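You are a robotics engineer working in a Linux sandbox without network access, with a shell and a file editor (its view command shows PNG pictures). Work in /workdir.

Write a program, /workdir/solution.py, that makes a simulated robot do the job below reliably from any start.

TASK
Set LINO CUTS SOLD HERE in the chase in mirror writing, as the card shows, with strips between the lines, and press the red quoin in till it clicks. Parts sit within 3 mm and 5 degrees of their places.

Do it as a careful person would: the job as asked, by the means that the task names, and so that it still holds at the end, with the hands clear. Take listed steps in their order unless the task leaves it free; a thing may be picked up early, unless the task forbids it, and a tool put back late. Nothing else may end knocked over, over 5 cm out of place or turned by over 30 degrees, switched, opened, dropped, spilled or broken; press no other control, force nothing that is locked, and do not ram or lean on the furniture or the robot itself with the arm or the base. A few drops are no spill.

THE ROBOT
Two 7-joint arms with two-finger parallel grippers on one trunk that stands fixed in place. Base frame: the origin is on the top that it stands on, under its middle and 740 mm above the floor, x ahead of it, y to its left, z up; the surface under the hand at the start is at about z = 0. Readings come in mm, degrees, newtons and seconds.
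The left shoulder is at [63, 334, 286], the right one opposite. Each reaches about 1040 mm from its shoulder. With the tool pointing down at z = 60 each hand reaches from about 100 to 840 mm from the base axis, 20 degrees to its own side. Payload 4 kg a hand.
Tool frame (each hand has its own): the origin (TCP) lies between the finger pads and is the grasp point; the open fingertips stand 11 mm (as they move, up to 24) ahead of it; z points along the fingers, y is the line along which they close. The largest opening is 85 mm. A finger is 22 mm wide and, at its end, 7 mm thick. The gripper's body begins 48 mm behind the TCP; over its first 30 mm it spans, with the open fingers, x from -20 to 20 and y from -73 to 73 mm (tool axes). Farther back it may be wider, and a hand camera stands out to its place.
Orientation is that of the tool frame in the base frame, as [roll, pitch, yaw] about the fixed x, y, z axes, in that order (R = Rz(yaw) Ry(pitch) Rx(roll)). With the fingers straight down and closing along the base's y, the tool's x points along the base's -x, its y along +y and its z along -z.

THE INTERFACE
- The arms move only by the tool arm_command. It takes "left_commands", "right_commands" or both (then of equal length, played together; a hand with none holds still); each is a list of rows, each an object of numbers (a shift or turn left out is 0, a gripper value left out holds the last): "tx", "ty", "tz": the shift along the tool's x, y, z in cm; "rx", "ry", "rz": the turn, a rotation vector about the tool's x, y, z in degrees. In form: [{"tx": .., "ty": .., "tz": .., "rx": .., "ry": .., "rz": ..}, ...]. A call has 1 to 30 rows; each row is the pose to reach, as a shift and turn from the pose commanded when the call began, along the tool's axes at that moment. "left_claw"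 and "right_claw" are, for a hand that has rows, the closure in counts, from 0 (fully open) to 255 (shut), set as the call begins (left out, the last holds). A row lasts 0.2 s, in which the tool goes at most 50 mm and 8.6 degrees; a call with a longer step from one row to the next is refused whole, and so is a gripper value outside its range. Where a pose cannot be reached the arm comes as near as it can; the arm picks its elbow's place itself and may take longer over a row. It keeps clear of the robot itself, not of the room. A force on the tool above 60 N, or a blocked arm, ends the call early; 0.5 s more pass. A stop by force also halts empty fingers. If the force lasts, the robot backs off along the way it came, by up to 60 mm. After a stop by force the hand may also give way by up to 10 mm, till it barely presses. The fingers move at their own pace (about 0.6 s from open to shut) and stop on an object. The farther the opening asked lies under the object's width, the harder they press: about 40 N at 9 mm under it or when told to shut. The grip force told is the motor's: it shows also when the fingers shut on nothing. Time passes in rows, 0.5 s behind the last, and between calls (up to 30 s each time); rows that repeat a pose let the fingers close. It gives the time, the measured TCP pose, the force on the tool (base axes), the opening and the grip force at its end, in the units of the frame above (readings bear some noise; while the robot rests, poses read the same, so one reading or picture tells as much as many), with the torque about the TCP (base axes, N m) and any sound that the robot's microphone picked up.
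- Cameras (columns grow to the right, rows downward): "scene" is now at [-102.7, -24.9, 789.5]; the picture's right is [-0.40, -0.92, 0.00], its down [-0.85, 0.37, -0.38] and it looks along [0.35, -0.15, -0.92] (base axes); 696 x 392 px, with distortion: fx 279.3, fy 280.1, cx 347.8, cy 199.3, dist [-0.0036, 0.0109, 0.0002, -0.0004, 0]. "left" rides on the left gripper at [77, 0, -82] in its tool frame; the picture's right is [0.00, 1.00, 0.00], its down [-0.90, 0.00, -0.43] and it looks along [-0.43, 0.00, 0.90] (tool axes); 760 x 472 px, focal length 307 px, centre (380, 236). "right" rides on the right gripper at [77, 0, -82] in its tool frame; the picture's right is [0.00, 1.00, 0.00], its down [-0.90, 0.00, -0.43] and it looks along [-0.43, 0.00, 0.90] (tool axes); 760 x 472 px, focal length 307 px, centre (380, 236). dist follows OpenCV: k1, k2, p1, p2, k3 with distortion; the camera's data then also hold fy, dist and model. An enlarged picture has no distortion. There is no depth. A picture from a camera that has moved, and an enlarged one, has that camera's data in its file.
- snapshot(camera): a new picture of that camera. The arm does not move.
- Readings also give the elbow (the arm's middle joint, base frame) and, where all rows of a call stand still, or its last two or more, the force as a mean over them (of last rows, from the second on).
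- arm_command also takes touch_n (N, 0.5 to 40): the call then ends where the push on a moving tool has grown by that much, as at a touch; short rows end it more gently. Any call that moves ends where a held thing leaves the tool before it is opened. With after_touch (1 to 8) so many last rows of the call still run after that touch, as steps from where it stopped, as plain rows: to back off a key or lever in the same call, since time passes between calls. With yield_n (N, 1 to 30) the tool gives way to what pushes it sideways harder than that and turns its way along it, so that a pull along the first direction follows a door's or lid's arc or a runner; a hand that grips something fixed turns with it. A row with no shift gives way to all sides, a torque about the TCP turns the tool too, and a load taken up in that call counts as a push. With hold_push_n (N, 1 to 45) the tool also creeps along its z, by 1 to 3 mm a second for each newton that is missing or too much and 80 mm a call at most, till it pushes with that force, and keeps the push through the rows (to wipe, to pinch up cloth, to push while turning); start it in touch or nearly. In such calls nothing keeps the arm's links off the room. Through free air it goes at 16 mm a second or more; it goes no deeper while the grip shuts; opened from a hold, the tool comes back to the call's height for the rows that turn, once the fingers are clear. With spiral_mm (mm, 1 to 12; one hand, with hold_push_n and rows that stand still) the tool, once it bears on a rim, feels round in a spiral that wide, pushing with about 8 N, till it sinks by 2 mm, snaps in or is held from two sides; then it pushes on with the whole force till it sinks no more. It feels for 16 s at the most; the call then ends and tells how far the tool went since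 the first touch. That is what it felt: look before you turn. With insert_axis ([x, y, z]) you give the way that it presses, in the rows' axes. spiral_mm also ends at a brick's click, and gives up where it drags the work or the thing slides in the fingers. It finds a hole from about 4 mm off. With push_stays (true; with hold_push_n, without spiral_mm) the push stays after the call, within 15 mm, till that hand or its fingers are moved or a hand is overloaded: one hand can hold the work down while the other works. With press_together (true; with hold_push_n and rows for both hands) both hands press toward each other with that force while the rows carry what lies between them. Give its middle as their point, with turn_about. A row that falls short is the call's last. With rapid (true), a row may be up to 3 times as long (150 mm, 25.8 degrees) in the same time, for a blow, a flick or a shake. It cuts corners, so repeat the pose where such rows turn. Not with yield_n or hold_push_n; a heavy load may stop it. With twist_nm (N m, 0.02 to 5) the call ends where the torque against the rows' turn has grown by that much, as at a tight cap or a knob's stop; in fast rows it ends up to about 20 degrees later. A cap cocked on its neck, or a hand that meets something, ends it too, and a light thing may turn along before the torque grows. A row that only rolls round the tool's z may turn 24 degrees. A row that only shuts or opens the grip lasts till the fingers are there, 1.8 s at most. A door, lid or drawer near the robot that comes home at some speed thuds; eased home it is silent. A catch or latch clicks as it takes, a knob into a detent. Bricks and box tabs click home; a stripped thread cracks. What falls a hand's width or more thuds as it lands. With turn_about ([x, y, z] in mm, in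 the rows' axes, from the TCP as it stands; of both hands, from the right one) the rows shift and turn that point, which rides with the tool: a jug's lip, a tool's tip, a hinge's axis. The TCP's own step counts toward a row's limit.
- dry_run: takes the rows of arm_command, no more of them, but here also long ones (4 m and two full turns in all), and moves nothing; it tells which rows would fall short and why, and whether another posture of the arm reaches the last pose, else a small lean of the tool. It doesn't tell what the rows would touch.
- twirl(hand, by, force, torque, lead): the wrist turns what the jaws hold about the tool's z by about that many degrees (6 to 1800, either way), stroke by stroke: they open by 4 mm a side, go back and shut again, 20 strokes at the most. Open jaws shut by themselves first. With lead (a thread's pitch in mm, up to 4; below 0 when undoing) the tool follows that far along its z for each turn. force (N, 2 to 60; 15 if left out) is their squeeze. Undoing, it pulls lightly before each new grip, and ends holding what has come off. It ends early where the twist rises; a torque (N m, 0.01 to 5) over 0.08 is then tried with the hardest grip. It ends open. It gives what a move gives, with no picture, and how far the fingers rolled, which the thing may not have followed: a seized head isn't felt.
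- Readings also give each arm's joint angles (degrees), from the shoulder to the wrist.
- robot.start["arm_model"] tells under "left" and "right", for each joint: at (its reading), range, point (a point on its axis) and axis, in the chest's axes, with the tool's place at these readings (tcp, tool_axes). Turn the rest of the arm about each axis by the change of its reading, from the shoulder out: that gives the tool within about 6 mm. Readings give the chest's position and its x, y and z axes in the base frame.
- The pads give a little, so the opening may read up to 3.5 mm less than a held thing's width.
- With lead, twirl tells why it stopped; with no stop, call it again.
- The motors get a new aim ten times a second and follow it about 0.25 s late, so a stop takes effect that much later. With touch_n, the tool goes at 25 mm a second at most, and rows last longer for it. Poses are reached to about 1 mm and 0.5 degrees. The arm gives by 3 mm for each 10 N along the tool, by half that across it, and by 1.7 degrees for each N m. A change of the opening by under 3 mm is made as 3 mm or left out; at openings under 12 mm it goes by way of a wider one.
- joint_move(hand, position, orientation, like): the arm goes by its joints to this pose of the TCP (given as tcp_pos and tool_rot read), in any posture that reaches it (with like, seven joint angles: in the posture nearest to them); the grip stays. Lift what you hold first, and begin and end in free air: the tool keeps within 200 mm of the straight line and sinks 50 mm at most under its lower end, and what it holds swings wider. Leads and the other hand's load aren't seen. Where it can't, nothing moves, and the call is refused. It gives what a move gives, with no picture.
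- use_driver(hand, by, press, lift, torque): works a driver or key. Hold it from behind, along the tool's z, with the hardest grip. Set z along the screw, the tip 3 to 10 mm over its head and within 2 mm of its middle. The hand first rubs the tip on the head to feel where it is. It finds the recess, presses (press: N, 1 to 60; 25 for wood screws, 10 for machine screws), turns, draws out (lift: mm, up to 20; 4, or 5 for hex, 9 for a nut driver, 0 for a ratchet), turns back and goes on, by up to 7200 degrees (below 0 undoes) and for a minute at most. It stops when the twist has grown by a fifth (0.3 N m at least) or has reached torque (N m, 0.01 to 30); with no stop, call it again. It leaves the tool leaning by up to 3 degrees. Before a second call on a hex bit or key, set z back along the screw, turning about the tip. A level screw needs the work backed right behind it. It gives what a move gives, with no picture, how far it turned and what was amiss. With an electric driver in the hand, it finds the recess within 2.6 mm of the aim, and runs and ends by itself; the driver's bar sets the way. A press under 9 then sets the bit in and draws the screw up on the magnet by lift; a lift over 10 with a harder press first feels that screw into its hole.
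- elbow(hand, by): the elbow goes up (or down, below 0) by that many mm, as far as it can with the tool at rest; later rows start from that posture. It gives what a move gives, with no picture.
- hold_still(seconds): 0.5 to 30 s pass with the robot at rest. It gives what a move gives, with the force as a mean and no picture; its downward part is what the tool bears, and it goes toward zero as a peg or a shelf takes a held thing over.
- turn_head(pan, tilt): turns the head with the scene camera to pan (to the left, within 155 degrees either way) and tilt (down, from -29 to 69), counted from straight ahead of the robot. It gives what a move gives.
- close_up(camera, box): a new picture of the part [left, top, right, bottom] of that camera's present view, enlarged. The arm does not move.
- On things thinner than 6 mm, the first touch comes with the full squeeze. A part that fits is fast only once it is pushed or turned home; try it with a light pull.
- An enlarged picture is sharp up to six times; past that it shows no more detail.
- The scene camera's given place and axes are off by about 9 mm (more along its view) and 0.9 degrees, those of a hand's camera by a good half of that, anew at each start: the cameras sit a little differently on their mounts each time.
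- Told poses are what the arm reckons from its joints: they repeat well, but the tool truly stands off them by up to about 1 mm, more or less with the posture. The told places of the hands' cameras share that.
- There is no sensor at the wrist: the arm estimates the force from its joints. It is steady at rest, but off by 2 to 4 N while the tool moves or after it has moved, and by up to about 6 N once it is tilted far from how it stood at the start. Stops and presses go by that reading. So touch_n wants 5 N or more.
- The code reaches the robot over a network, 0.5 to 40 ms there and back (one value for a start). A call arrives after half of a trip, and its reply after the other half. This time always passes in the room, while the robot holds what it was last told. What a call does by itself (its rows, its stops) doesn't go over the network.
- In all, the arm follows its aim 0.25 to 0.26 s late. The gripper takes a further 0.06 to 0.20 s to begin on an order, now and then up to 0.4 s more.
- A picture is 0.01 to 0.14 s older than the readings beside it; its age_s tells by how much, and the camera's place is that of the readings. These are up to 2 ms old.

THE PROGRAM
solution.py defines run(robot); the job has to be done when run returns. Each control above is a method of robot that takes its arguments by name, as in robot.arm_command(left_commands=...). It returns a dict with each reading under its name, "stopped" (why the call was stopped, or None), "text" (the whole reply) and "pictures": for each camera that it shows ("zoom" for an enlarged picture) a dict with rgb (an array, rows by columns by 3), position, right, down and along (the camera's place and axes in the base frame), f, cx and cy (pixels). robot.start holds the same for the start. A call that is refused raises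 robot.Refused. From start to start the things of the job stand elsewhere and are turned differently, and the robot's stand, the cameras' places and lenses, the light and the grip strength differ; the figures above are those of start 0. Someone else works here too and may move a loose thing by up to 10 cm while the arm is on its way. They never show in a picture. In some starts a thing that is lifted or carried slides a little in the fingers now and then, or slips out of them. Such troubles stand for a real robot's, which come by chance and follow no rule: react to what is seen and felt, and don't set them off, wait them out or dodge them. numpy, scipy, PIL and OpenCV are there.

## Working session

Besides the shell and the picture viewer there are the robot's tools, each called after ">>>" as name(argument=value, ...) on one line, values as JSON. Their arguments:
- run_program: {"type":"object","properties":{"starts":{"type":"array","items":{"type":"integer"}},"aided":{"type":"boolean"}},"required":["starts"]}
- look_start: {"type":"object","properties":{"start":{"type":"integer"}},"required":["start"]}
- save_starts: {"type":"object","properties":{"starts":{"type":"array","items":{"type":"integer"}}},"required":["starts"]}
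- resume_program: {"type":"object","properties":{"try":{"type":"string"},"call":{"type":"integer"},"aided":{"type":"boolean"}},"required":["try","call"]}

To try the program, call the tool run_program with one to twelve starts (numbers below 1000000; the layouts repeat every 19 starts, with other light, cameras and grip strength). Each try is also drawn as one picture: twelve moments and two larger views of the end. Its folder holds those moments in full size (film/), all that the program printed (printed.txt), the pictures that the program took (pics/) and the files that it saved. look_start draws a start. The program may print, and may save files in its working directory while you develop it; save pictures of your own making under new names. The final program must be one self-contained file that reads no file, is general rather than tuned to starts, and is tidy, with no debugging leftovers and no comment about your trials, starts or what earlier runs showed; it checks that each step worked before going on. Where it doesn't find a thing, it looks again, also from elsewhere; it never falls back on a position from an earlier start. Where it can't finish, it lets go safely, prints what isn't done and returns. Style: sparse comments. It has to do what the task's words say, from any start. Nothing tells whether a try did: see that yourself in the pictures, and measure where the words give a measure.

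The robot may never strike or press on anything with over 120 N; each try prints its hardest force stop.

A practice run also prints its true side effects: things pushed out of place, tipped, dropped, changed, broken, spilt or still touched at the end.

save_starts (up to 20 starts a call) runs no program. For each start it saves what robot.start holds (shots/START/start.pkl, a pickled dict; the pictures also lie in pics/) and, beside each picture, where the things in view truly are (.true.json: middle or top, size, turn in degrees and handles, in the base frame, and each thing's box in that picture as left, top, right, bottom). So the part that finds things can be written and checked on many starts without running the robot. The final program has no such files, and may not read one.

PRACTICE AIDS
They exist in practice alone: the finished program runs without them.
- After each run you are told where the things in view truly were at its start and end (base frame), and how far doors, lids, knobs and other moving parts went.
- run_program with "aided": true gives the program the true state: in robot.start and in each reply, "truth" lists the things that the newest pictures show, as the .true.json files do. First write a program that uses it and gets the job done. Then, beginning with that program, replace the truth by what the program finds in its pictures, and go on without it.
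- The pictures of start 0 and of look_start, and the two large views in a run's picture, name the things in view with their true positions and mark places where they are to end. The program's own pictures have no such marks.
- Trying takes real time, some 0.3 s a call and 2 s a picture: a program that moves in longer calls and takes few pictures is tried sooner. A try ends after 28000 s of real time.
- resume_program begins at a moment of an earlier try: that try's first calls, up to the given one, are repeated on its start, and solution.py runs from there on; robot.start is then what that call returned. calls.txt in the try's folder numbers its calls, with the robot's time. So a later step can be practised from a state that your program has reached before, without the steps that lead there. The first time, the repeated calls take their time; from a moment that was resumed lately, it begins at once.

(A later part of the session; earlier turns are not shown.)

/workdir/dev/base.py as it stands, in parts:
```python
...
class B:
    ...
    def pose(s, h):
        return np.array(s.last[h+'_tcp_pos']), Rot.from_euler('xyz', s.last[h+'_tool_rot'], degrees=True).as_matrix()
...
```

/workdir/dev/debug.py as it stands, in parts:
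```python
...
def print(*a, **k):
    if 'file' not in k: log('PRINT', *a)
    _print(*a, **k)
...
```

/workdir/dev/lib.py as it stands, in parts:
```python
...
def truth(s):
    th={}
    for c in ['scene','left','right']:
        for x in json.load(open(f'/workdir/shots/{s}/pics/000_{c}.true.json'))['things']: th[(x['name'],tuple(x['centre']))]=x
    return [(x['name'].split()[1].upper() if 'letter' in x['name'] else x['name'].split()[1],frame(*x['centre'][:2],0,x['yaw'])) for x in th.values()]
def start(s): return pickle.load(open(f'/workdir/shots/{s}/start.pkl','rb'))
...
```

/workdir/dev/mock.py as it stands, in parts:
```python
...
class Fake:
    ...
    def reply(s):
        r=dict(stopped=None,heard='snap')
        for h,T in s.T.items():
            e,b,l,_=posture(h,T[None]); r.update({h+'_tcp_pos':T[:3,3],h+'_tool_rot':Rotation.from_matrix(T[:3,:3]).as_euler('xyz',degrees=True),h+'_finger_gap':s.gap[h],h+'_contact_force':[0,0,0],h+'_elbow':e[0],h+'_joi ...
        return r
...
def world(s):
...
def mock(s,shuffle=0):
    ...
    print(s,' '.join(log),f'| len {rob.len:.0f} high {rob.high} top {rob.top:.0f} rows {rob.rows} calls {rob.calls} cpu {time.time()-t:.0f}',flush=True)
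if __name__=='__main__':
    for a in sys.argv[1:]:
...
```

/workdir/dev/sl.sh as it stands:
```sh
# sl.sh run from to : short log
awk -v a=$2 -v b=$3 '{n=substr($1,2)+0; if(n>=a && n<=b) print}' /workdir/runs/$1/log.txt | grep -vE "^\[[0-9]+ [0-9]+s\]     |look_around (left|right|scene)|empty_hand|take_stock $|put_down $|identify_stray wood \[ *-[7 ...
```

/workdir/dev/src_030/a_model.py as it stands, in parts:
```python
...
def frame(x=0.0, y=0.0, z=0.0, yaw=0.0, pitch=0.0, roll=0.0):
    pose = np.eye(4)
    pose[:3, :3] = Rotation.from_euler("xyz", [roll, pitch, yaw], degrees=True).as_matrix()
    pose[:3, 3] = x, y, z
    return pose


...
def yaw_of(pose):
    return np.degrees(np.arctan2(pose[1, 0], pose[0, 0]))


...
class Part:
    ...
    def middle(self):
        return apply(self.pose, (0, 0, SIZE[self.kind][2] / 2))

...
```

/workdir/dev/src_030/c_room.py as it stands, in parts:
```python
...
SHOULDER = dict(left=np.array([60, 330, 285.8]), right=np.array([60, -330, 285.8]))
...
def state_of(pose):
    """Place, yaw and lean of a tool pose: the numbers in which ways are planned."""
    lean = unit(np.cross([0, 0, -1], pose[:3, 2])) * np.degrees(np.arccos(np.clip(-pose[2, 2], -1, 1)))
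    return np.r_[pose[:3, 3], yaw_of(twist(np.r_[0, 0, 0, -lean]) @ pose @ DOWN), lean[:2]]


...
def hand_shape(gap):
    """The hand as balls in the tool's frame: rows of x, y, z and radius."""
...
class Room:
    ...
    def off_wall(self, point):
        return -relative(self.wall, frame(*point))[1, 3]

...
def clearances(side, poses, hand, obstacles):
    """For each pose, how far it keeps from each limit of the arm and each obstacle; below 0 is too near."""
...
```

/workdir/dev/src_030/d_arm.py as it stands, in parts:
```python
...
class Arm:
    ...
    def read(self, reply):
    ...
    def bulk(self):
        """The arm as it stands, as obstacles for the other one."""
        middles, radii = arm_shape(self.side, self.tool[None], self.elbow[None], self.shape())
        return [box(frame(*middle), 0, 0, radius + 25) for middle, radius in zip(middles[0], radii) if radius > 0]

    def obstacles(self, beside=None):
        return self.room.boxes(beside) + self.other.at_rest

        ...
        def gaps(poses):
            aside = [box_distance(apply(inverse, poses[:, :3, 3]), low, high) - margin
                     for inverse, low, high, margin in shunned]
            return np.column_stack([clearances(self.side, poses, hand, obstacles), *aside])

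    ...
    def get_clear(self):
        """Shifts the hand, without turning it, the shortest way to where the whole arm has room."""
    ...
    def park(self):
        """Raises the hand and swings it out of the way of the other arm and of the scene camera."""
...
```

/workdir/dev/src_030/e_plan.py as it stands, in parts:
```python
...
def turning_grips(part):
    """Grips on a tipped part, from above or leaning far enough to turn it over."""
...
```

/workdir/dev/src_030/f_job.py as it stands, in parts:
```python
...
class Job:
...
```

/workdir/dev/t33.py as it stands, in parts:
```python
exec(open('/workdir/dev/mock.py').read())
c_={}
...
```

>>> run_program(starts=[129,132,136,138,141,142,143,145,148,150,151,155])

```text
start 129: the program ran to its end; ended at 1209 s after 645 calls; force stops 0; side effects: none; picture: runs/030_start129/film.png
truly, at the start (base frame, mm): type chase middle [340.0, -153.0, 9.0], turned -90.0 degrees; letter i block middle [226.0, -257.0, 12.0], turned -148.0 degrees; letter n block middle [266.0, 2.0, 12.0], turned 138.0 degrees; letter o block middle [248.0, -375.0, 12.0], turned -44.0 degrees; spacing strip middle [361.0, 31.0, 6.0], turned -102.0 degrees; letter c block middle [119.0, -127.0, 12.0], turned 79.0 degrees; letter u block middle [223.0, 61.0, 12.0], turned -102.0 degrees; letter t block middle [444.0, -273.0, 12.0], turned -120.0 degrees; letter s block middle [174.0, 134.0, 12.0], turned 152.0 degrees; spacing strip middle [382.0, 175.0, 6.0], turned 60.0 degrees; letter s block middle [205.0, 258.0, 12.0], turned -124.0 degrees; letter o block middle [331.0, -567.0, 12.0], turned 122.0 degrees; letter l block middle [457.0, -52.0, 12.0], turned -48.0 degrees; letter d block middle [345.0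, -263.0, 12.0], turned 19.0 degrees; spacing strip middle [393.0, -289.0, 6.0], turned -93.0 degrees; letter h block middle [442.0, 37.0, 12.0], turned 80.0 degrees
truly, at the end (base frame, mm): type chase middle [340.0, -153.0, 9.0], turned -90.0 degrees; letter l block middle [313.0, -142.0, 18.0], turned -90.0 degrees; letter i block middle [405.0, -172.0, 18.0], turned 90.0 degrees; letter n block middle [405.0, -148.0, 18.0], turned -90.0 degrees; letter o block middle [313.0, -168.0, 18.0], turned 90.0 degrees; spacing strip middle [382.0, -154.0, 12.0], turned 90.0 degrees; letter c block middle [359.0, -191.0, 18.0], turned -90.0 degrees; letter u block middle [359.0, -165.0, 18.0], turned -90.0 degrees; letter t block middle [359.0, -138.0, 18.0], turned -90.0 degrees; letter s block middle [358.0, -115.0, 18.0], turned -90.0 degrees; spacing strip middle [336.0, -154.0, 12.0], turned -90.0 degrees; letter s block middle [313.0, -193.0, 18.0], turned 90.0 degrees; letter o block middle [404.0, -118.0, 18.0], turned -90.0 degrees; letter l block middle [405.0, -192.0, 18.0], turned -90.0 degrees; letter d block middle [312.0, -117.0, 18.0], turned -90.0 degrees; spacing strip middle [290.0, -154.0, 12.0], turned 90.0 degrees
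Done: the lines are set and the quoin has clicked in.
calls 645, 1075 s

start 132: the program ran to its end; ended at 1429 s after 879 calls; force stops 0; side effects: none; picture: runs/030_start132/film.png
truly, at the start (base frame, mm): type chase middle [300.0, -41.0, 9.0], turned -54.0 degrees; letter l block middle [304.0, -367.0, 12.0], turned 47.0 degrees; letter i block middle [508.0, -237.0, 12.0], turned 117.0 degrees; letter n block middle [108.0, -170.0, 12.0], turned -142.0 degrees; letter o block middle [392.0, -455.0, 12.0], turned 97.0 degrees; spacing strip middle [223.0, 96.0, 6.0], turned -45.0 degrees; letter c block middle [80.0, -44.0, 12.0], turned -56.0 degrees; letter u block middle [180.0, 51.0, 12.0], turned -132.0 degrees; letter t block middle [483.0, -78.0, 12.0], turned 82.0 degrees; letter s block middle [107.0, 91.0, 12.0], turned -49.0 degrees; spacing strip middle [179.0, 214.0, 6.0], turned -134.0 degrees; letter s block middle [14.0, 113.0, 12.0], turned -101.0 degrees; letter o block middle [607.0, -175.0, 12.0], turned 57.0 degrees; letter l block middle [342.0, -234.0, 12.0], turned -28.0 degrees; letter d block middle [354.0, -298.0, 12.0], turned 136.0 degrees; spacing strip middle [464.0, -156.0, 6.0], turned -39.0 degrees
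truly, at the end (base frame, mm): type chase middle [300.0, -41.0, 9.0], turned -54.0 degrees; letter l block middle [271.0, -47.0, 18.0], turned -54.0 degrees; letter i block middle [363.0, -18.0, 18.0], turned -54.0 degrees; letter n block middle [349.0, 2.0, 18.0], turned 126.0 degrees; letter o block middle [286.0, -68.0, 18.0], turned -54.0 degrees; spacing strip middle [296.0, -43.0, 12.0], turned 126.0 degrees; letter c block middle [337.0, -61.0, 18.0], turned -54.0 degrees; letter u block middle [322.0, -39.0, 18.0], turned -54.0 degrees; letter t block middle [306.0, -18.0, 18.0], turned -54.0 degrees; letter s block middle [292.0, 2.0, 18.0], turned 126.0 degrees; spacing strip middle [259.0, -71.0, 12.0], turned 126.0 degrees; letter s block middle [301.0, -89.0, 18.0], turned 126.0 degrees; letter o block middle [331.0, 26.0, 18.0], turned -54.0 degrees; letter l block middle [375.0, -34.0, 18.0], turned -54.0 degrees; letter d block middle [256.0, -27.0, 18.0], turned -54.0 degrees; spacing strip middle [334.0, -17.0, 12.0], turned 126.0 degrees
Done: the lines are set and the quoin has clicked in.
calls 879, 1240 s

start 136: the program ran to its end; ended at 1407 s after 713 calls; force stops 0; side effects: none; picture: runs/030_start136/film.png
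truly, at the start (base frame, mm): type chase middle [329.0, -248.0, 9.0], turned -90.0 degrees; letter n block middle [147.0, -66.0, 12.0], turned 152.0 degrees; letter o block middle [435.0, -381.0, 12.0], turned -89.0 degrees; spacing strip middle [420.0, -92.0, 6.0], turned 97.0 degrees; letter c block middle [331.0, -117.0, 12.0], turned 22.0 degrees; letter u block middle [176.0, 75.0, 12.0], turned -164.0 degrees; letter t block middle [88.0, -618.0, 12.0], turned 79.0 degrees; letter s block middle [186.0, 6.0, 12.0], turned -165.0 degrees; spacing strip middle [376.0, 38.0, 6.0], turned -120.0 degrees; letter s block middle [113.0, -178.0, 12.0], turned -134.0 degrees; letter o block middle [244.0, -430.0, 12.0], turned -86.0 degrees; letter d block middle [347.0, -506.0, 12.0], turned -78.0 degrees; spacing strip middle [287.0, -353.0, 6.0], turned -163.0 degrees; letter h block middle [149.0, -283.0, 12.0], turned -88.0 degrees; letter e block middle [211.0, -638.0, 12.0], turned 172.0 degrees; letter r block middle [252.0, -82.0, 12.0], turned -62.0 degrees
truly, at the end (base frame, mm): type chase middle [329.0, -248.0, 9.0], turned -90.0 degrees; letter l block middle [301.0, -236.0, 18.0], turned -90.0 degrees; letter i block middle [393.0, -266.0, 18.0], turned 90.0 degrees; letter n block middle [393.0, -242.0, 18.0], turned -90.0 degrees; letter o block middle [393.0, -212.0, 18.0], turned 90.0 degrees; spacing strip middle [370.0, -248.0, 12.0], turned 90.0 degrees; letter c block middle [348.0, -286.0, 18.0], turned -90.0 degrees; letter u block middle [347.0, -259.0, 18.0], turned -90.0 degrees; letter t block middle [347.0, -233.0, 18.0], turned -90.0 degrees; letter s block middle [347.0, -209.0, 18.0], turned -90.0 degrees; spacing strip middle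 [324.0, -248.0, 12.0], turned 90.0 degrees; letter s block middle [302.0, -287.0, 18.0], turned 90.0 degrees; letter o block middle [301.0, -262.0, 18.0], turned -90.0 degrees; letter l block middle [394.0, -286.0, 18.0], turned -90.0 degrees; letter d block middle [301.0, -211.0, 18.0], turned -90.0 degrees; spacing strip middle [278.0, -248.0, 12.0], turned 90.0 degrees
Trying again: the E slipped out of the fingers.
Done: the lines are set and the quoin has clicked in.
calls 713, 1202 s

start 138: the program ran to its end; ended at 1478 s after 759 calls; force stops 0; side effects: none; picture: runs/030_start138/film.png
truly, at the start (base frame, mm): type chase middle [326.0, -312.0, 9.0], turned -94.0 degrees; letter l block middle [245.0, -458.0, 12.0], turned 52.0 degrees; letter n block middle [257.0, -3.0, 12.0], turned 76.0 degrees; letter o block middle [449.0, -457.0, 12.0], turned -44.0 degrees; spacing strip middle [412.0, -139.0, 6.0], turned 52.0 degrees; letter c block middle [115.0, -32.0, 12.0], turned -60.0 degrees; letter u block middle [251.0, -176.0, 12.0], turned 84.0 degrees; letter s block middle [241.0, 70.0, 12.0], turned -89.0 degrees; spacing strip middle [399.0, 43.0, 6.0], turned 132.0 degrees; letter s block middle [347.0, -40.0, 12.0], turned 68.0 degrees; letter o block middle [439.0, -513.0, 12.0], turned 58.0 degrees; letter l block middle [466.0, -587.0, 12.0], turned 79.0 degrees; spacing strip middle [379.0, -451.0, 6.0], turned -85.0 degrees; letter h block middle [315.0, -427.0, 12.0], turned 3.0 degrees; letter e block middle [356.0, -680.0, 12.0], turned 130.0 degrees; letter r block middle [458.0, -48.0, 12.0], turned -166.0 degrees
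truly, at the end (base frame, mm): type chase middle [326.0, -313.0, 9.0], turned -94.0 degrees; letter l block middle [388.0, -355.0, 18.0], turned -94.0 degrees; letter i block middle [389.0, -335.0, 18.0], turned -94.0 degrees; letter n block middle [391.0, -311.0, 18.0], turned 86.0 degrees; letter o block middle [298.0, -325.0, 18.0], turned 86.0 degrees; spacing strip middle [322.0, -313.0, 12.0], turned -94.0 degrees; letter c block middle [342.0, -352.0, 18.0], turned -94.0 degrees; letter u block middle [344.0, -325.0, 18.0], turned -94.0 degrees; letter t block middle [346.0, -299.0, 18.0], turned -94.0 degrees; letter s block middle [296.0, -350.0, 18.0], turned 86.0 degrees; spacing strip middle [368.0, -316.0, 12.0], turned -94.0 degrees; letter s block middle [347.0, -275.0, 18.0], turned -94.0 degrees; letter o block middle [393.0, -281.0, 18.0], turned -94.0 degrees; letter l block middle [300.0, -299.0, 18.0], turned -94.0 degrees; letter d block middle [301.0, -274.0, 18.0], turned -94.0 degrees; spacing strip middle [276.0, -310.0, 12.0], turned 86.0 degrees
Trying again: the C slipped out of the fingers.
Trying again: the L slipped out of the fingers.
Done: the lines are set and the quoin has clicked in.
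calls 759, 1251 s

start 141: the program ran to its end; ended at 1549 s after 812 calls; force stops 0; side effects: none; picture: runs/030_start141/film.png
truly, at the start (base frame, mm): type chase middle [300.0, -138.0, 9.0], turned -88.0 degrees; letter i block middle [545.0, -381.0, 12.0], turned 59.0 degrees; letter n block middle [159.0, 141.0, 12.0], turned 72.0 degrees; letter o block middle [499.0, -328.0, 12.0], turned -75.0 degrees; spacing strip middle [414.0, 2.0, 6.0], turned -94.0 degrees; letter c block middle [140.0, 41.0, 12.0], turned 157.0 degrees; letter u block middle [357.0, -13.0, 12.0], turned 77.0 degrees; letter t block middle [189.0, -435.0, 12.0], turned 53.0 degrees; letter s block middle [334.0, 277.0, 12.0], turned -144.0 degrees; spacing strip middle [409.0, 138.0, 6.0], turned -80.0 degrees; letter s block middle [200.0, -254.0, 12.0], turned 92.0 degrees; letter o block middle [75.0, -232.0, 12.0], turned 12.0 degrees; letter l block middle [443.0, -297.0, 12.0], turned 92.0 degrees; letter d block middle [368.0, -371.0, 12.0], turned 24.0 degrees; spacing strip middle [261.0, -358.0, 6.0], turned -76.0 degrees; letter h block middle [313.0, -252.0, 12.0], turned 137.0 degrees
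truly, at the end (base frame, mm): type chase middle [300.0, -138.0, 9.0], turned -88.0 degrees; letter l block middle [272.0, -127.0, 18.0], turned -88.0 degrees; letter i block middle [365.0, -154.0, 18.0], turned -88.0 degrees; letter n block middle [364.0, -130.0, 18.0], turned -88.0 degrees; letter o block middle [364.0, -99.0, 18.0], turned 92.0 degrees; spacing strip middle [342.0, -137.0, 12.0], turned 92.0 degrees; letter c block middle [320.0, -175.0, 18.0], turned -88.0 degrees; letter u block middle [319.0, -149.0, 18.0], turned -88.0 degrees; letter t block middle [318.0, -122.0, 18.0], turned -88.0 degrees; letter s block middle [274.0, -178.0, 18.0], turned -88.0 degrees; spacing strip middle [296.0, -138.0, 12.0], turned 92.0 degrees; letter s block middle [318.0, -99.0, 18.0], turned 92.0 degrees; letter o block middle [273.0, -153.0, 18.0], turned -88.0 degrees; letter l block middle [366.0, -174.0, 18.0], turned -88.0 degrees; letter d block middle [272.0, -102.0, 18.0], turned -88.0 degrees; spacing strip middle [250.0, -139.0, 12.0], turned -88.0 degrees
Trying again: the L slipped out of the fingers.
Trying again: the quoin slipped out of the fingers.
Not done: no hand can get at the quoin. Not in place: quoin.
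calls 812, 1293 s

start 142: the program ran to its end; ended at 1060 s after 627 calls; force stops 0; side effects: none; picture: runs/030_start142/film.png
truly, at the start (base frame, mm): type chase middle [496.0, 28.0, 9.0], turned 10.0 degrees; letter l block middle [569.0, -187.0, 12.0], turned 107.0 degrees; letter i block middle [715.0, 83.0, 12.0], turned -42.0 degrees; letter n block middle [326.0, -133.0, 12.0], turned -122.0 degrees; letter o block middle [917.0, 71.0, 12.0], turned -129.0 degrees; spacing strip middle [340.0, 65.0, 6.0], turned -7.0 degrees; letter c block middle [279.0, 228.0, 12.0], turned -105.0 degrees; letter u block middle [290.0, 133.0, 12.0], turned 136.0 degrees; letter t block middle [808.0, -107.0, 12.0], turned -39.0 degrees; letter s block middle [123.0, 48.0, 12.0], turned -132.0 degrees; spacing strip middle [162.0, 93.0, 6.0], turned 1.0 degrees; letter s block middle [298.0, -39.0, 12.0], turned 113.0 degrees; letter o block middle [660.0, 60.0, 12.0], turned -180.0 degrees; letter l block middle [640.0, -161.0, 12.0], turned 149.0 degrees; letter d block middle [728.0, -88.0, 12.0], turned 61.0 degrees; spacing strip middle [681.0, -11.0, 6.0], turned 34.0 degrees
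truly, at the end (base frame, mm): type chase middle [496.0, 29.0, 9.0], turned 10.0 degrees; letter l block middle [523.0, 99.0, 18.0], turned 10.0 degrees; letter i block middle [503.0, 95.0, 18.0], turned -170.0 degrees; letter n block middle [480.0, 91.0, 18.0], turned -170.0 degrees; letter o block middle [515.0, 4.0, 18.0], turned 10.0 degrees; spacing strip middle [489.0, 69.0, 12.0], turned -170.0 degrees; letter c block middle [530.0, 53.0, 18.0], turned 10.0 degrees; letter u block middle [504.0, 49.0, 18.0], turned 10.0 degrees; letter t block middle [478.0, 44.0, 18.0], turned 10.0 degrees; letter s block middle [540.0, 8.0, 18.0], turned -170.0 degrees; spacing strip middle [497.0, 24.0, 12.0], turned 10.0 degrees; letter s block middle [455.0, 40.0, 18.0], turned -170.0 degrees; letter o block middle [450.0, 86.0, 18.0], turned -170.0 degrees; letter l block middle [490.0, -1.0, 18.0], turned 10.0 degrees; letter d block middle [465.0, -5.0, 18.0], turned 10.0 degrees; spacing strip middle [505.0, -21.0, 12.0], turned 10.0 degrees
Done: the lines are set and the quoin has clicked in.
calls 627, 885 s

start 143: the program ran to its end; ended at 1242 s after 640 calls; force stops 0; side effects: none; picture: runs/030_start143/film.png
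truly, at the start (base frame, mm): type chase middle [325.0, 84.0, 9.0], turned -95.0 degrees; letter l block middle [395.0, -47.0, 12.0], turned 71.0 degrees; letter i block middle [417.0, -222.0, 12.0], turned 170.0 degrees; letter n block middle [594.0, 377.0, 12.0], turned -164.0 degrees; letter o block middle [88.0, -153.0, 12.0], turned -172.0 degrees; spacing strip middle [325.0, 223.0, 6.0], turned -44.0 degrees; letter c block middle [293.0, 440.0, 12.0], turned -94.0 degrees; letter u block middle [289.0, 345.0, 12.0], turned 116.0 degrees; letter t block middle [145.0, -213.0, 12.0], turned 97.0 degrees; letter s block middle [202.0, 366.0, 12.0], turned -1.0 degrees; spacing strip middle [421.0, 362.0, 6.0], turned -107.0 degrees; letter s block middle [374.0, 547.0, 12.0], turned 75.0 degrees; letter o block middle [296.0, -52.0, 12.0], turned 35.0 degrees; letter l block middle [101.0, 140.0, 12.0], turned 120.0 degrees; letter d block middle [365.0, -296.0, 12.0], turned 21.0 degrees; spacing strip middle [342.0, -107.0, 6.0], turned -178.0 degrees
truly, at the end (base frame, mm): type chase middle [325.0, 84.0, 9.0], turned -95.0 degrees; letter l block middle [386.0, 41.0, 18.0], turned -95.0 degrees; letter i block middle [388.0, 61.0, 18.0], turned -95.0 degrees; letter n block middle [390.0, 85.0, 18.0], turned 85.0 degrees; letter o block middle [296.0, 72.0, 18.0], turned -95.0 degrees; spacing strip middle [320.0, 85.0, 12.0], turned 85.0 degrees; letter c block middle [340.0, 45.0, 18.0], turned -95.0 degrees; letter u block middle [342.0, 71.0, 18.0], turned -95.0 degrees; letter t block middle [345.0, 98.0, 18.0], turned -95.0 degrees; letter s block middle [294.0, 47.0, 18.0], turned -95.0 degrees; spacing strip middle [274.0, 88.0, 12.0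], turned 85.0 degrees; letter s block middle [346.0, 122.0, 18.0], turned 85.0 degrees; letter o block middle [392.0, 115.0, 18.0], turned -95.0 degrees; letter l block middle [298.0, 98.0, 18.0], turned -95.0 degrees; letter d block middle [300.0, 123.0, 18.0], turned -95.0 degrees; spacing strip middle [366.0, 81.0, 12.0], turned 85.0 degrees
Done: the lines are set and the quoin has clicked in.
calls 640, 1041 s

start 145: the program ran to its end; ended at 2509 s after 1450 calls; force stops 0; side effects: none; picture: runs/030_start145/film.png
truly, at the start (base frame, mm): type chase middle [501.0, 19.0, 9.0], turned 0.0 degrees; letter l block middle [891.0, 102.0, 12.0], turned 2.0 degrees; letter i block middle [668.0, 120.0, 12.0], turned 86.0 degrees; letter n block middle [432.0, -225.0, 12.0], turned 87.0 degrees; letter o block middle [871.0, -107.0, 12.0], turned -73.0 degrees; spacing strip middle [349.0, 42.0, 6.0], turned -173.0 degrees; letter c block middle [182.0, -88.0, 12.0], turned -91.0 degrees; letter u block middle [245.0, 56.0, 12.0], turned 95.0 degrees; letter t block middle [730.0, -84.0, 12.0], turned 14.0 degrees; letter s block middle [455.0, -146.0, 12.0], turned -13.0 degrees; spacing strip middle [215.0, -25.0, 6.0], turned -33.0 degrees; letter s block middle [190.0, 56.0, 12.0], turned 135.0 degrees; letter o block middle [614.0, -127.0, 12.0], turned -174.0 degrees; letter l block middle [292.0, -15.0, 12.0], turned 164.0 degrees; letter d block middle [600.0, -43.0, 12.0], turned -100.0 degrees; spacing strip middle [664.0, 51.0, 6.0], turned 12.0 degrees
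truly, at the end (base frame, mm): type chase middle [501.0, 19.0, 9.0], turned 0.0 degrees; letter l block middle [489.0, -9.0, 18.0], turned 0.0 degrees; letter i block middle [519.0, 83.0, 18.0], turned 0.0 degrees; letter n block middle [495.0, 83.0, 18.0], turned 0.0 degrees; letter o block middle [515.0, -9.0, 18.0], turned -180.0 degrees; spacing strip middle [501.0, 60.0, 12.0], turned -180.0 degrees; letter c block middle [539.0, 38.0, 18.0], turned 0.0 degrees; letter u block middle [512.0, 37.0, 18.0], turned 0.0 degrees; letter t block middle [486.0, 37.0, 18.0], turned 0.0 degrees; letter s block middle [462.0, 37.0, 18.0], turned -180.0 degrees; spacing strip middle [501.0, 14.0, 12.0], turned -180.0 degrees; letter s block middle [540.0, -8.0, 18.0], turned 0.0 degrees; letter o block middle [465.0, 83.0, 18.0], turned -180.0 degrees; letter l block middle [539.0, 84.0, 18.0], turned 0.0 degrees; letter d block middle [464.0, -9.0, 18.0], turned 0.0 degrees; spacing strip middle [501.0, -32.0, 12.0], turned 0.0 degrees
Trying again: the chase is not where it was.
Trying again: the chase is not where it was.
Done: the lines are set and the quoin has clicked in.
calls 1450, 2001 s

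start 148: the program ran to its end; ended at 1247 s after 662 calls; force stops 0; side effects: none; picture: runs/030_start148/film.png
truly, at the start (base frame, mm): type chase middle [340.0, -153.0, 9.0], turned -90.0 degrees; letter i block middle [226.0, -257.0, 12.0], turned -148.0 degrees; letter n block middle [266.0, 2.0, 12.0], turned 138.0 degrees; letter o block middle [248.0, -375.0, 12.0], turned -44.0 degrees; spacing strip middle [361.0, 31.0, 6.0], turned -102.0 degrees; letter c block middle [119.0, -127.0, 12.0], turned 79.0 degrees; letter u block middle [223.0, 61.0, 12.0], turned -102.0 degrees; letter t block middle [444.0, -273.0, 12.0], turned -120.0 degrees; letter s block middle [174.0, 134.0, 12.0], turned 152.0 degrees; spacing strip middle [382.0, 175.0, 6.0], turned 60.0 degrees; letter s block middle [205.0, 258.0, 12.0], turned -124.0 degrees; letter o block middle [331.0, -567.0, 12.0], turned 122.0 degrees; letter l block middle [457.0, -52.0, 12.0], turned -48.0 degrees; letter d block middle [345.0, -263.0, 12.0], turned 19.0 degrees; spacing strip middle [393.0, -289.0, 6.0], turned -93.0 degrees; letter h block middle [442.0, 37.0, 12.0], turned 80.0 degrees
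truly, at the end (base frame, mm): type chase middle [340.0, -153.0, 9.0], turned -90.0 degrees; letter l block middle [313.0, -142.0, 18.0], turned -90.0 degrees; letter i block middle [405.0, -172.0, 18.0], turned 90.0 degrees; letter n block middle [405.0, -148.0, 18.0], turned -90.0 degrees; letter o block middle [313.0, -168.0, 18.0], turned 90.0 degrees; spacing strip middle [382.0, -153.0, 12.0], turned 90.0 degrees; letter c block middle [359.0, -191.0, 18.0], turned -90.0 degrees; letter u block middle [359.0, -165.0, 18.0], turned -90.0 degrees; letter t block middle [359.0, -138.0, 18.0], turned -90.0 degrees; letter s block middle [359.0, -115.0, 18.0], turned -90.0 degrees; spacing strip middle [336.0, -154.0, 12.0], turned -90.0 degrees; letter s block middle [313.0, -193.0, 18.0], turned 90.0 degrees; letter o block middle [405.0, -117.0, 18.0], turned -90.0 degrees; letter l block middle [405.0, -192.0, 18.0], turned -90.0 degrees; letter d block middle [313.0, -117.0, 18.0], turned -90.0 degrees; spacing strip middle [290.0, -154.0, 12.0], turned 90.0 degrees
Done: the lines are set and the quoin has clicked in.
calls 662, 1091 s

start 150: the program ran to its end; ended at 1192 s after 678 calls; force stops 0; side effects: none; picture: runs/030_start150/film.png
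truly, at the start (base frame, mm): type chase middle [500.0, 16.0, 9.0], turned 0.0 degrees; letter l block middle [734.0, 116.0, 12.0], turned 24.0 degrees; letter i block middle [816.0, -104.0, 12.0], turned 167.0 degrees; letter n block middle [237.0, 188.0, 12.0], turned -61.0 degrees; letter o block middle [628.0, -135.0, 12.0], turned -157.0 degrees; spacing strip middle [363.0, 97.0, 6.0], turned 10.0 degrees; letter c block middle [322.0, -243.0, 12.0], turned 109.0 degrees; letter u block middle [156.0, -78.0, 12.0], turned -80.0 degrees; letter t block middle [933.0, -63.0, 12.0], turned 95.0 degrees; letter s block middle [252.0, 111.0, 12.0], turned 151.0 degrees; spacing strip middle [246.0, -26.0, 6.0], turned -69.0 degrees; letter s block middle [507.0, -205.0, 12.0], turned 21.0 degrees; letter o block middle [681.0, -36.0, 12.0], turned -80.0 degrees; letter l block middle [344.0, -161.0, 12.0], turned 46.0 degrees; letter d block middle [747.0, -63.0, 12.0], turned -102.0 degrees; spacing strip middle [630.0, 58.0, 6.0], turned -31.0 degrees
truly, at the end (base frame, mm): type chase middle [500.0, 16.0, 9.0], turned 0.0 degrees; letter l block middle [489.0, -11.0, 18.0], turned 0.0 degrees; letter i block middle [519.0, 81.0, 18.0], turned 0.0 degrees; letter n block middle [495.0, 81.0, 18.0], turned 180.0 degrees; letter o block middle [465.0, 81.0, 18.0], turned 180.0 degrees; spacing strip middle [501.0, 58.0, 12.0], turned 0.0 degrees; letter c block middle [538.0, 35.0, 18.0], turned 0.0 degrees; letter u block middle [512.0, 35.0, 18.0], turned 0.0 degrees; letter t block middle [485.0, 35.0, 18.0], turned 0.0 degrees; letter s block middle [540.0, -11.0, 18.0], turned 0.0 degrees; spacing strip middle [501.0, 12.0, 12.0], turned -180.0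 degrees; letter s block middle [462.0, 35.0, 18.0], turned 0.0 degrees; letter o block middle [515.0, -11.0, 18.0], turned -180.0 degrees; letter l block middle [539.0, 81.0, 18.0], turned 0.0 degrees; letter d block middle [464.0, -11.0, 18.0], turned 0.0 degrees; spacing strip middle [501.0, -34.0, 12.0], turned -180.0 degrees
Trying again: the fingers did not close squarely on the N.
Trying again: the E slipped out of the fingers.
Done: the lines are set and the quoin has clicked in.
calls 678, 985 s

start 151: the program ran to its end; ended at 1329 s after 805 calls; force stops 0; side effects: none; picture: runs/030_start151/film.png
truly, at the start (base frame, mm): type chase middle [300.0, -41.0, 9.0], turned -54.0 degrees; letter l block middle [304.0, -367.0, 12.0], turned 47.0 degrees; letter i block middle [508.0, -238.0, 12.0], turned 117.0 degrees; letter n block middle [108.0, -170.0, 12.0], turned -142.0 degrees; letter o block middle [392.0, -455.0, 12.0], turned 97.0 degrees; spacing strip middle [223.0, 95.0, 6.0], turned -45.0 degrees; letter c block middle [80.0, -44.0, 12.0], turned -56.0 degrees; letter u block middle [180.0, 51.0, 12.0], turned -132.0 degrees; letter t block middle [483.0, -78.0, 12.0], turned 82.0 degrees; letter s block middle [107.0, 91.0, 12.0], turned -49.0 degrees; spacing strip middle [179.0, 214.0, 6.0], turned -134.0 degrees; letter s block middle [14.0, 113.0, 12.0], turned -101.0 degrees; letter o block middle [607.0, -175.0, 12.0], turned 57.0 degrees; letter l block middle [342.0, -234.0, 12.0], turned -28.0 degrees; letter d block middle [354.0, -298.0, 12.0], turned 136.0 degrees; spacing strip middle [464.0, -156.0, 6.0], turned -39.0 degrees
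truly, at the end (base frame, mm): type chase middle [300.0, -41.0, 9.0], turned -54.0 degrees; letter l block middle [271.0, -48.0, 18.0], turned -54.0 degrees; letter i block middle [363.0, -18.0, 18.0], turned -54.0 degrees; letter n block middle [349.0, 1.0, 18.0], turned 126.0 degrees; letter o block middle [286.0, -69.0, 18.0], turned -54.0 degrees; spacing strip middle [297.0, -44.0, 12.0], turned 126.0 degrees; letter c block middle [337.0, -61.0, 18.0], turned -54.0 degrees; letter u block middle [322.0, -39.0, 18.0], turned -54.0 degrees; letter t block middle [306.0, -18.0, 18.0], turned -54.0 degrees; letter s block middle [293.0, 1.0, 18.0], turned 126.0 degrees; spacing strip middle [259.0, -71.0, 12.0], turned 126.0 degrees; letter s block middle [301.0, -89.0, 18.0], turned -54.0 degrees; letter o block middle [332.0, 26.0, 18.0], turned -54.0 degrees; letter l block middle [375.0, -34.0, 18.0], turned -54.0 degrees; letter d block middle [256.0, -27.0, 18.0], turned -54.0 degrees; spacing strip middle [334.0, -17.0, 12.0], turned 126.0 degrees
Done: the lines are set and the quoin has clicked in.
calls 805, 1158 s

start 155: the program ran to its end; ended at 1264 s after 648 calls; force stops 0; side effects: none; picture: runs/030_start155/film.png
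truly, at the start (base frame, mm): type chase middle [329.0, -248.0, 9.0], turned -90.0 degrees; letter n block middle [147.0, -66.0, 12.0], turned 152.0 degrees; letter o block middle [435.0, -381.0, 12.0], turned -89.0 degrees; spacing strip middle [420.0, -92.0, 6.0], turned 97.0 degrees; letter c block middle [331.0, -117.0, 12.0], turned 22.0 degrees; letter u block middle [176.0, 75.0, 12.0], turned -164.0 degrees; letter t block middle [88.0, -618.0, 12.0], turned 79.0 degrees; letter s block middle [186.0, 6.0, 12.0], turned -165.0 degrees; spacing strip middle [376.0, 38.0, 6.0], turned -120.0 degrees; letter s block middle [113.0, -178.0, 12.0], turned -134.0 degrees; letter o block middle [244.0, -430.0, 12.0], turned -86.0 degrees; letter d block middle [347.0, -506.0, 12.0], turned -78.0 degrees; spacing strip middle [287.0, -353.0, 6.0], turned -163.0 degrees; letter h block middle [149.0, -283.0, 12.0], turned -88.0 degrees; letter r block middle [252.0, -82.0, 12.0], turned -62.0 degrees; letter e block middle [459.0, 98.0, 12.0], turned -126.0 degrees
truly, at the end (base frame, mm): type chase middle [329.0, -248.0, 9.0], turned -90.0 degrees; letter l block middle [301.0, -236.0, 18.0], turned -90.0 degrees; letter i block middle [393.0, -266.0, 18.0], turned 90.0 degrees; letter n block middle [393.0, -242.0, 18.0], turned -90.0 degrees; letter o block middle [393.0, -212.0, 18.0], turned -90.0 degrees; spacing strip middle [370.0, -248.0, 12.0], turned 90.0 degrees; letter c block middle [348.0, -286.0, 18.0], turned -90.0 degrees; letter u block middle [347.0, -259.0, 18.0], turned -90.0 degrees; letter t block middle [347.0, -233.0, 18.0], turned -90.0 degrees; letter s block middle [347.0, -209.0, 18.0], turned -90.0 degrees; spacing strip middle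 [324.0, -248.0, 12.0], turned 90.0 degrees; letter s block middle [302.0, -287.0, 18.0], turned 90.0 degrees; letter o block middle [301.0, -262.0, 18.0], turned 90.0 degrees; letter l block middle [394.0, -286.0, 18.0], turned -90.0 degrees; letter d block middle [301.0, -211.0, 18.0], turned -90.0 degrees; spacing strip middle [278.0, -249.0, 12.0], turned 90.0 degrees
Done: the lines are set and the quoin has clicked in.
calls 648, 1118 s
```

```bash
cd /workdir; n=$(grep -n "quoin slipped" runs/030_start141/log.txt | head -1 | cut -d: -f1); sed -n "$((n-28)),$((n+2))p" runs/030_start141/log.txt | cut -c1-170 | grep -v "SET [A-Z]"; bash dev/sl.sh 030_start141 700 900 200 | grep -v "SET [A-Z]" | tail -50; grep "get_bearings ->\|calibrate_hand ->" runs/030_start141/log.txt
```

```text
[708 1077s]     r 4  [415.6, 16.7, 77.0] [-179.5, -59.9, -60.4] F [0.1, 1.4, 0.5] gap 43.9 q [  77   68   17   66   30   88 -138] 
[709 1078s]     elbow [  72   68    6   65   38   91 -142] [415.6, 17.1, 77.0] 
[710 1079s]     r 4  [415.4, 16.8, 47.2] [-179.9, -60.3, -60.0] F [0.9, 0.5, -0.1] gap 43.9 q [  72   71    7   64   38   90 -144] 
[711 1080s]     r 8 {'touch_n': 6} [416.3, 16.6, 36.5] [179.2, -60.3, -59.2] F [1.2, 1.0, 2.7] gap 43.9 q [  72   72    7   63   37   89 -144] {'stopped': "stopped in row
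[712 1081s]     r 3 {'right_claw': 88} [415.4, 17.3, 36.5] [-179.5, -60.2, -60.4] F [1.2, 1.4, 1.8] gap 56.0 q [  72   72    7   64   37   89 -144] 
[713 1082s]     r 5  [415.4, 16.8, 74.6] [-179.5, -60.1, -60.4] F [0.7, 0.8, 0.9] gap 56.0 q [  72   68    7   65   37   91 -142] 
[713 1082s] put_down -> [425.   0.   0.  30.] slant 0
[713 1082s] approach left quoin [425.   0.   0.  30.] tool [ 425.    0.   48. -150.    0.    0.] open 36
[714 1083s]     r 5  [437.6, -122.0, 120.0] [-176.6, -51.1, -64.2] F [0.9, 1.0, 0.6] gap 56.0 q [  63   47    8   98   42   69 -147] 
[715 1084s]     r 5  [463.2, -278.6, 170.3] [-176.0, -40.6, -66.0] F [1.1, 0.7, 2.4] gap 56.0 q [  46   27   13  117   48   51 -135] 
[716 1085s]     r 5  [488.6, -433.8, 220.0] [-175.6, -30.8, -68.6] F [1.0, 0.4, 2.0] gap 56.0 q [ 18  16  16 116  37  41 -98] 
[717 1086s]     r 4  [429.7, -500.9, 255.7] [-175.9, -23.9, -69.6] F [1.5, -0.3, 0.5] gap 56.0 q [  3   6  16 116  23  44 -71] 
[718 1087s]     r 4  [328.3, -583.4, 304.1] [-176.9, -14.6, -71.6] F [-0.1, 0.3, -0.6] gap 56.0 q [-11  -1  28 110   7  57 -35] 
[719 1087s]     r 4  [226.5, -664.3, 350.6] [-178.5, -5.6, -73.6] F [1.3, 0.4, 0.8] gap 56.0 q [-26   4  42  95  -4  76  -5] 
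[720 1088s]     r 4  [163.8, -716.3, 379.6] [179.9, -0.1, -74.8] F [0.9, -0.1, 0.4] gap 56.0 q [-40  14  48  81 -10  89  11] 
[721 1088s]     elbow [-39  14  48  81 -10  89  11] [164.0, -716.0, 379.7] 
[722 1090s]     l 13 {'left_claw': 148} [298.8, 342.2, 229.6] [180.0, 0.0, 8.3] F [0.9, 0.5, -2.3] gap 34.8 q [-18  -4 -14 125  -1  58  -4] 
[723 1091s]     l 13 {'left_claw': 148} [424.1, -0.1, 90.6] [-180.0, 0.0, 29.6] F [0.2, 0.5, -1.9] gap 34.8 q [ 31  40 -17  94  15  48 -84] 
[724 1092s] approach -> True [425.3   0.6   0.   30.2] slant 0.0
[725 1093s]     l 3  [424.8, 0.3, 76.7] [-179.9, 0.1, 30.1] F [1.0, 0.5, -2.1] gap 34.8 q [ 32  41 -16  95  15  46 -85] 
[726 1094s]     l 8 {'touch_n': 8} [424.9, 0.2, 48.3] [-180.0, 0.0, 30.1] F [0.8, 2.4, -0.9] gap 34.8 q [ 32  44 -16  96  17  42 -86] 
[727 1095s]     l 3 {'left_claw': 255} [425.0, 0.2, 48.3] [-179.9, 0.0, 30.1] F [0.7, 2.0, -0.2] gap 12.0 q [ 32  44 -16  96  17  42 -86] 
[727 1095s] place quoin
[728 1095s]   HELD first quoin [ 0.01 -0.33  0.    0.   -0.    0.11] [0.37]
[729 1097s]     l 5  [424.9, 0.1, 91.2] [-180.0, 0.0, 30.1] F [0.3, 0.7, -3.4] gap 12.0 q [ 31  40 -18  94  15  48 -85] 
[730 1099s]     l 11  [191.9, -32.1, 90.2] [180.0, 0.0, -44.1] F [1.0, 0.1, -1.0] gap 12.0 q [ 44  34 -37 115  31  41 -56] 
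[731 1100s]     elbow [ 55  30 -20 115  17  37 -42] [192.5, -31.9, 90.3] 
[732 1101s]     l 11  [164.7, -141.6, 90.0] [180.0, 0.1, -76.6] F [1.0, -0.6, -0.7] gap 0.0 q [ 60  41 -28  96  24  49 -21] {'stopped': 'stopped in row 8 (left hand): the
[732 1101s] PRINT Trying again: the quoin slipped out of the fingers.
[732 1101s] take_stock 
[732 1101s] empty_hand 
713 put_down -> [425. 0. 0. 30.] slant 0
713 approach left quoin [425. 0. 0. 30.] tool [ 425. 0. 48. -150. 0. 0.] open 36
724 approach -> True [425.3 0.6 0. 30.2] slant 0.0
727 place quoin
728 HELD first quoin [ 0.01 -0.33 0. 0. -0. 0.11] [0.37]
732 PRINT Trying again: the quoin slipped out of the fingers.
738 identify_stray quoin [ 147. -144.5 12. ]
738 identify_stray -> quoin [ 205. -139.3 11. -88. ] slant 90.0
738 identify_stray quoin [ 141. -102.5 12. ]
738 look_around -> 1 quoin(205,-139,-88,z11,s90) unclear [[141.0, -102.0]]
743 identify_stray strip [ 189. -144.5 12. ]
743 identify_stray quoin [ 141. -126.5 12. ]
743 identify_stray -> quoin [ 146.8 -118.9 11. -80. ] slant 90.0
743 look_around -> 1 quoin(147,-119,-80,z11,s90) unclear [[189.0, -144.0]]
743 take_stock -> done 19
743 survey quoin [ 140.86 -119.94 11. ] slant 90
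754 survey -> quoin [ 141.32 -119.54 11. ] slant 90 z [-0.98 -0.17 0. ]
754 fetch quoin
760 fetch quoin
761 fetch quoin
762 fetch quoin
763 fetch quoin
764 search ['quoin']
766 identify_stray quoin [ 147. -144.5 12. ]
766 identify_stray -> quoin [ 204. -139.3 11. -88. ] slant 90.0
766 identify_stray quoin [ 141. -102.5 12. ]
766 look_around -> 1 quoin(204,-139,-88,z11,s90) unclear [[141.0, -102.0]]
766 survey quoin [ 198. -139.5 11. ] slant 90
780 survey -> quoin [ 199.84 -140.42 10.25] slant 118 z [-0.88 -0.01 -0.47]
780 fetch quoin
785 fetch quoin
786 fetch quoin
787 fetch quoin
788 fetch quoin
789 search ['quoin']
791 identify_stray quoin [ 147. -144.5 12. ]
791 identify_stray -> quoin [ 204. -138.3 11. -88. ] slant 90.0
791 identify_stray quoin [ 141. -102.5 12. ]
791 look_around -> 1 quoin(204,-138,-88,z11,s90) unclear [[141.0, -102.0]]
791 survey quoin [ 198. -138.5 11. ] slant 90
804 survey -> quoin [ 199.08 -140.21 11. ] slant 90 z [-1. -0.03 0. ]
804 fetch quoin
808 fetch quoin
809 fetch quoin
810 fetch quoin
811 fetch quoin
812 PRINT Not done: no hand can get at the quoin. Not in place: quoin.
[26 64s] calibrate_hand -> [0.61 3.98 2.81 0.38 0.27 0.5 ] [ 284.  -137.6    0.   -88.2] True
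[44 86s] calibrate_hand -> [ 2.54 -5.11  1.88 -0.2  -0.38  0.68] [ 283.9 -138.2    0.   -88.7] True
[50 102s] get_bearings -> scene [ -6.71  -6.66 -10.47   0.1    1.13   0.71] boards {'card': array([ 489., -490.,    0.,  -91.]), 'sheet': array([499. , -65. ,   0. , -97.5])} wall [752.8  -6.6   0.  -90.5]
```

View /workdir/runs/030_start141/film.png

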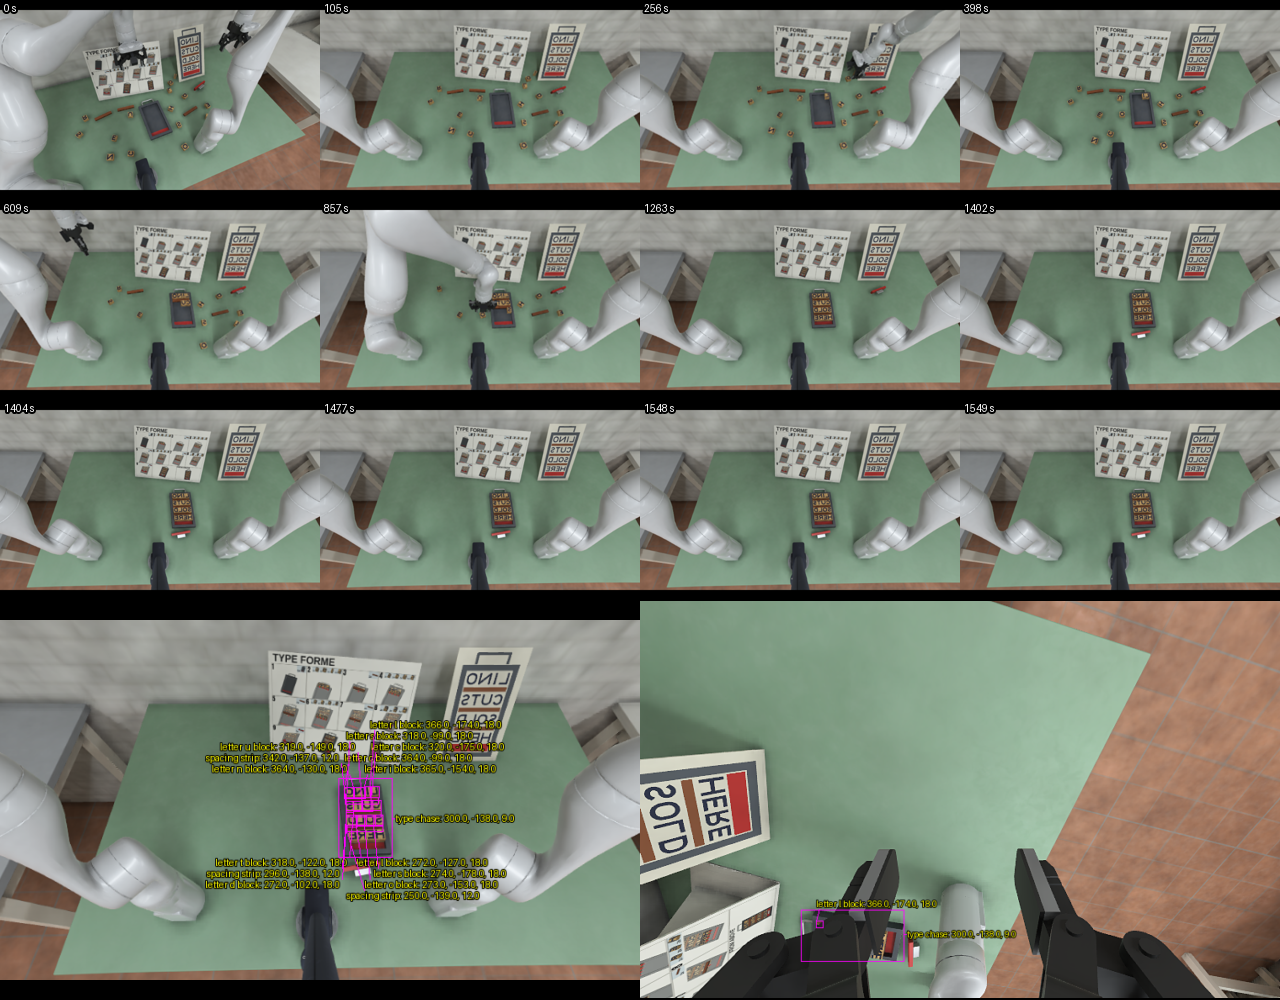

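```bash
cd /workdir; cat > dev/t60.py <<'E'
exec(open('/workdir/dev/mock.py').read().split("if __name__")[0])
def setup(s,chase=None):
    B,W,O,parts=world(s); rob=Fake(start(s)); rob.start=dict(rob.start,**rob.reply()); job=Job(rob); room=job.room; room.boards,room.wall,room.outline=B,W,O
    room.chase=[x for k,x in truth(s) if k=='chase'][0]@frame(y=-16.3)
    for a in job.arms: a.get_clear(); a.at_rest=a.bulk()
    for a in job.arms: a.park(); a.calibrated=room.off_wall(SHOULDER[a.side])>250
    if 'card' not in B: B['card']=frame(*{2:(842,190),9:(847,191),12:(806,182),17:(838,195)}[s])
    room.doubt=14.; room.done=job.slots[:-1]
    return job,room
if __name__=='__main__':
    job,room=setup(8); print(room.chase[:3,3],yaw_of(room.chase))
    part=Part('quoin',frame(147,-119,11,-80)@frame(roll=90)); print(part.middle(),part.pose[:3,2]); room.loose=[part]
    grips=turning_grips(part)
    for arm in job.arms:
        for g in grips:
            tools=np.array(g.tools(part.pose)); gaps=clearances(arm.side,tools,hand_shape(g.opening),arm.obstacles(part)).min(0)
            bad=[(int(i),round(float(gaps[i]))) for i in np.flatnonzero(gaps<0)]
            if gaps.min()>-25: print(arm.side,g.width,g.opening,state_of(tools[0]).round(),bad)
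E
python3 dev/t60.py; grep -n "no hand\|Not done" runs/027_*/log.txt
```

```text
[ 283.71 -138.57    0.  ] -88.0
[ 141.09 -120.04   11.  ] [-0.98 -0.17  0.  ]
left 44 68 [ 121. -124.   33.   10.    0.    0.] [(8, -24)]
left 44 58 [ 121. -124.   33.   10.    0.    0.] [(8, -24)]
left 44 68 [ 121. -124.   33. -170.    0.    0.] [(8, -24)]
left 44 58 [ 121. -124.   33. -170.    0.    0.] [(8, -24)]
left 30 54 [ 132. -122.   35.  100.   -0.    0.] [(8, -17)]
left 30 44 [ 132. -122.   35.  100.   -0.    0.] [(8, -17)]
left 30 54 [ 131. -116.   34.  100.  -15.   -3.] [(3, -8), (8, -18)]
left 30 44 [ 131. -116.   34.  100.  -15.   -3.] [(3, -8), (8, -18)]
left 30 54 [ 135. -138.   28.  100.   44.    8.] [(4, -8), (8, -10), (10, -20), (22, -4)]
left 30 44 [ 135. -138.   28.  100.   44.    8.] [(4, -8), (8, -10), (10, -20)]
left 30 54 [ 134. -133.   32.  100.   30.    5.] [(8, -16), (10, -11), (22, 0)]
left 30 44 [ 134. -133.   32.  100.   30.    5.] [(8, -16), (10, -11)]
left 30 54 [ 133. -128.   34.  100.   15.    3.] [(8, -14)]
left 30 44 [ 133. -128.   34.  100.   15.    3.] [(8, -14)]
right 44 68 [ 108. -126.   22. -170.   10.  -59.] [(6, -4)]
right 44 58 [ 108. -126.   22. -170.   10.  -59.] [(6, -4)]
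right 44 68 [ 109. -126.   27.   10.    8.  -44.] [(0, -16)]
right 44 58 [ 109. -126.   27.   10.    8.  -44.] [(0, -16)]
right 44 68 [ 109. -126.   27. -170.    8.  -44.] [(0, -16), (6, -13)]
right 44 58 [ 109. -126.   27. -170.    8.  -44.] [(0, -16), (6, -13)]
right 30 54 [ 132. -122.   35.  100.   -0.    0.] [(0, -23), (3, -17)]
right 30 44 [ 132. -122.   35.  100.   -0.    0.] [(0, -23), (3, -17)]
right 30 54 [ 132. -122.   35.  -80.   -0.    0.] [(0, -23), (3, -17), (8, -12)]
right 30 44 [ 132. -122.   35.  -80.   -0.    0.] [(0, -23), (3, -17), (8, -12)]
right 30 54 [ 131. -116.   34.  100.  -15.   -3.] [(6, -15), (8, -8)]
right 30 44 [ 131. -116.   34.  100.  -15.   -3.] [(6, -15), (8, -8)]
right 30 54 [ 131. -116.   34.  -80.  -15.   -3.] [(8, -18)]
right 30 44 [ 131. -116.   34.  -80.  -15.   -3.] [(8, -18)]
runs/027_start0/log.txt:914:[833 1482s] PRINT Not done: no hand can get at the quoin. Not in place: quoin.
runs/027_start1/log.txt:846:[674 1018s] PRINT Not done: too many tries have failed. Not in place: O, strip, C, U, T, S, strip, S, O, L, D, strip, H, E, R, E, quoin.
```

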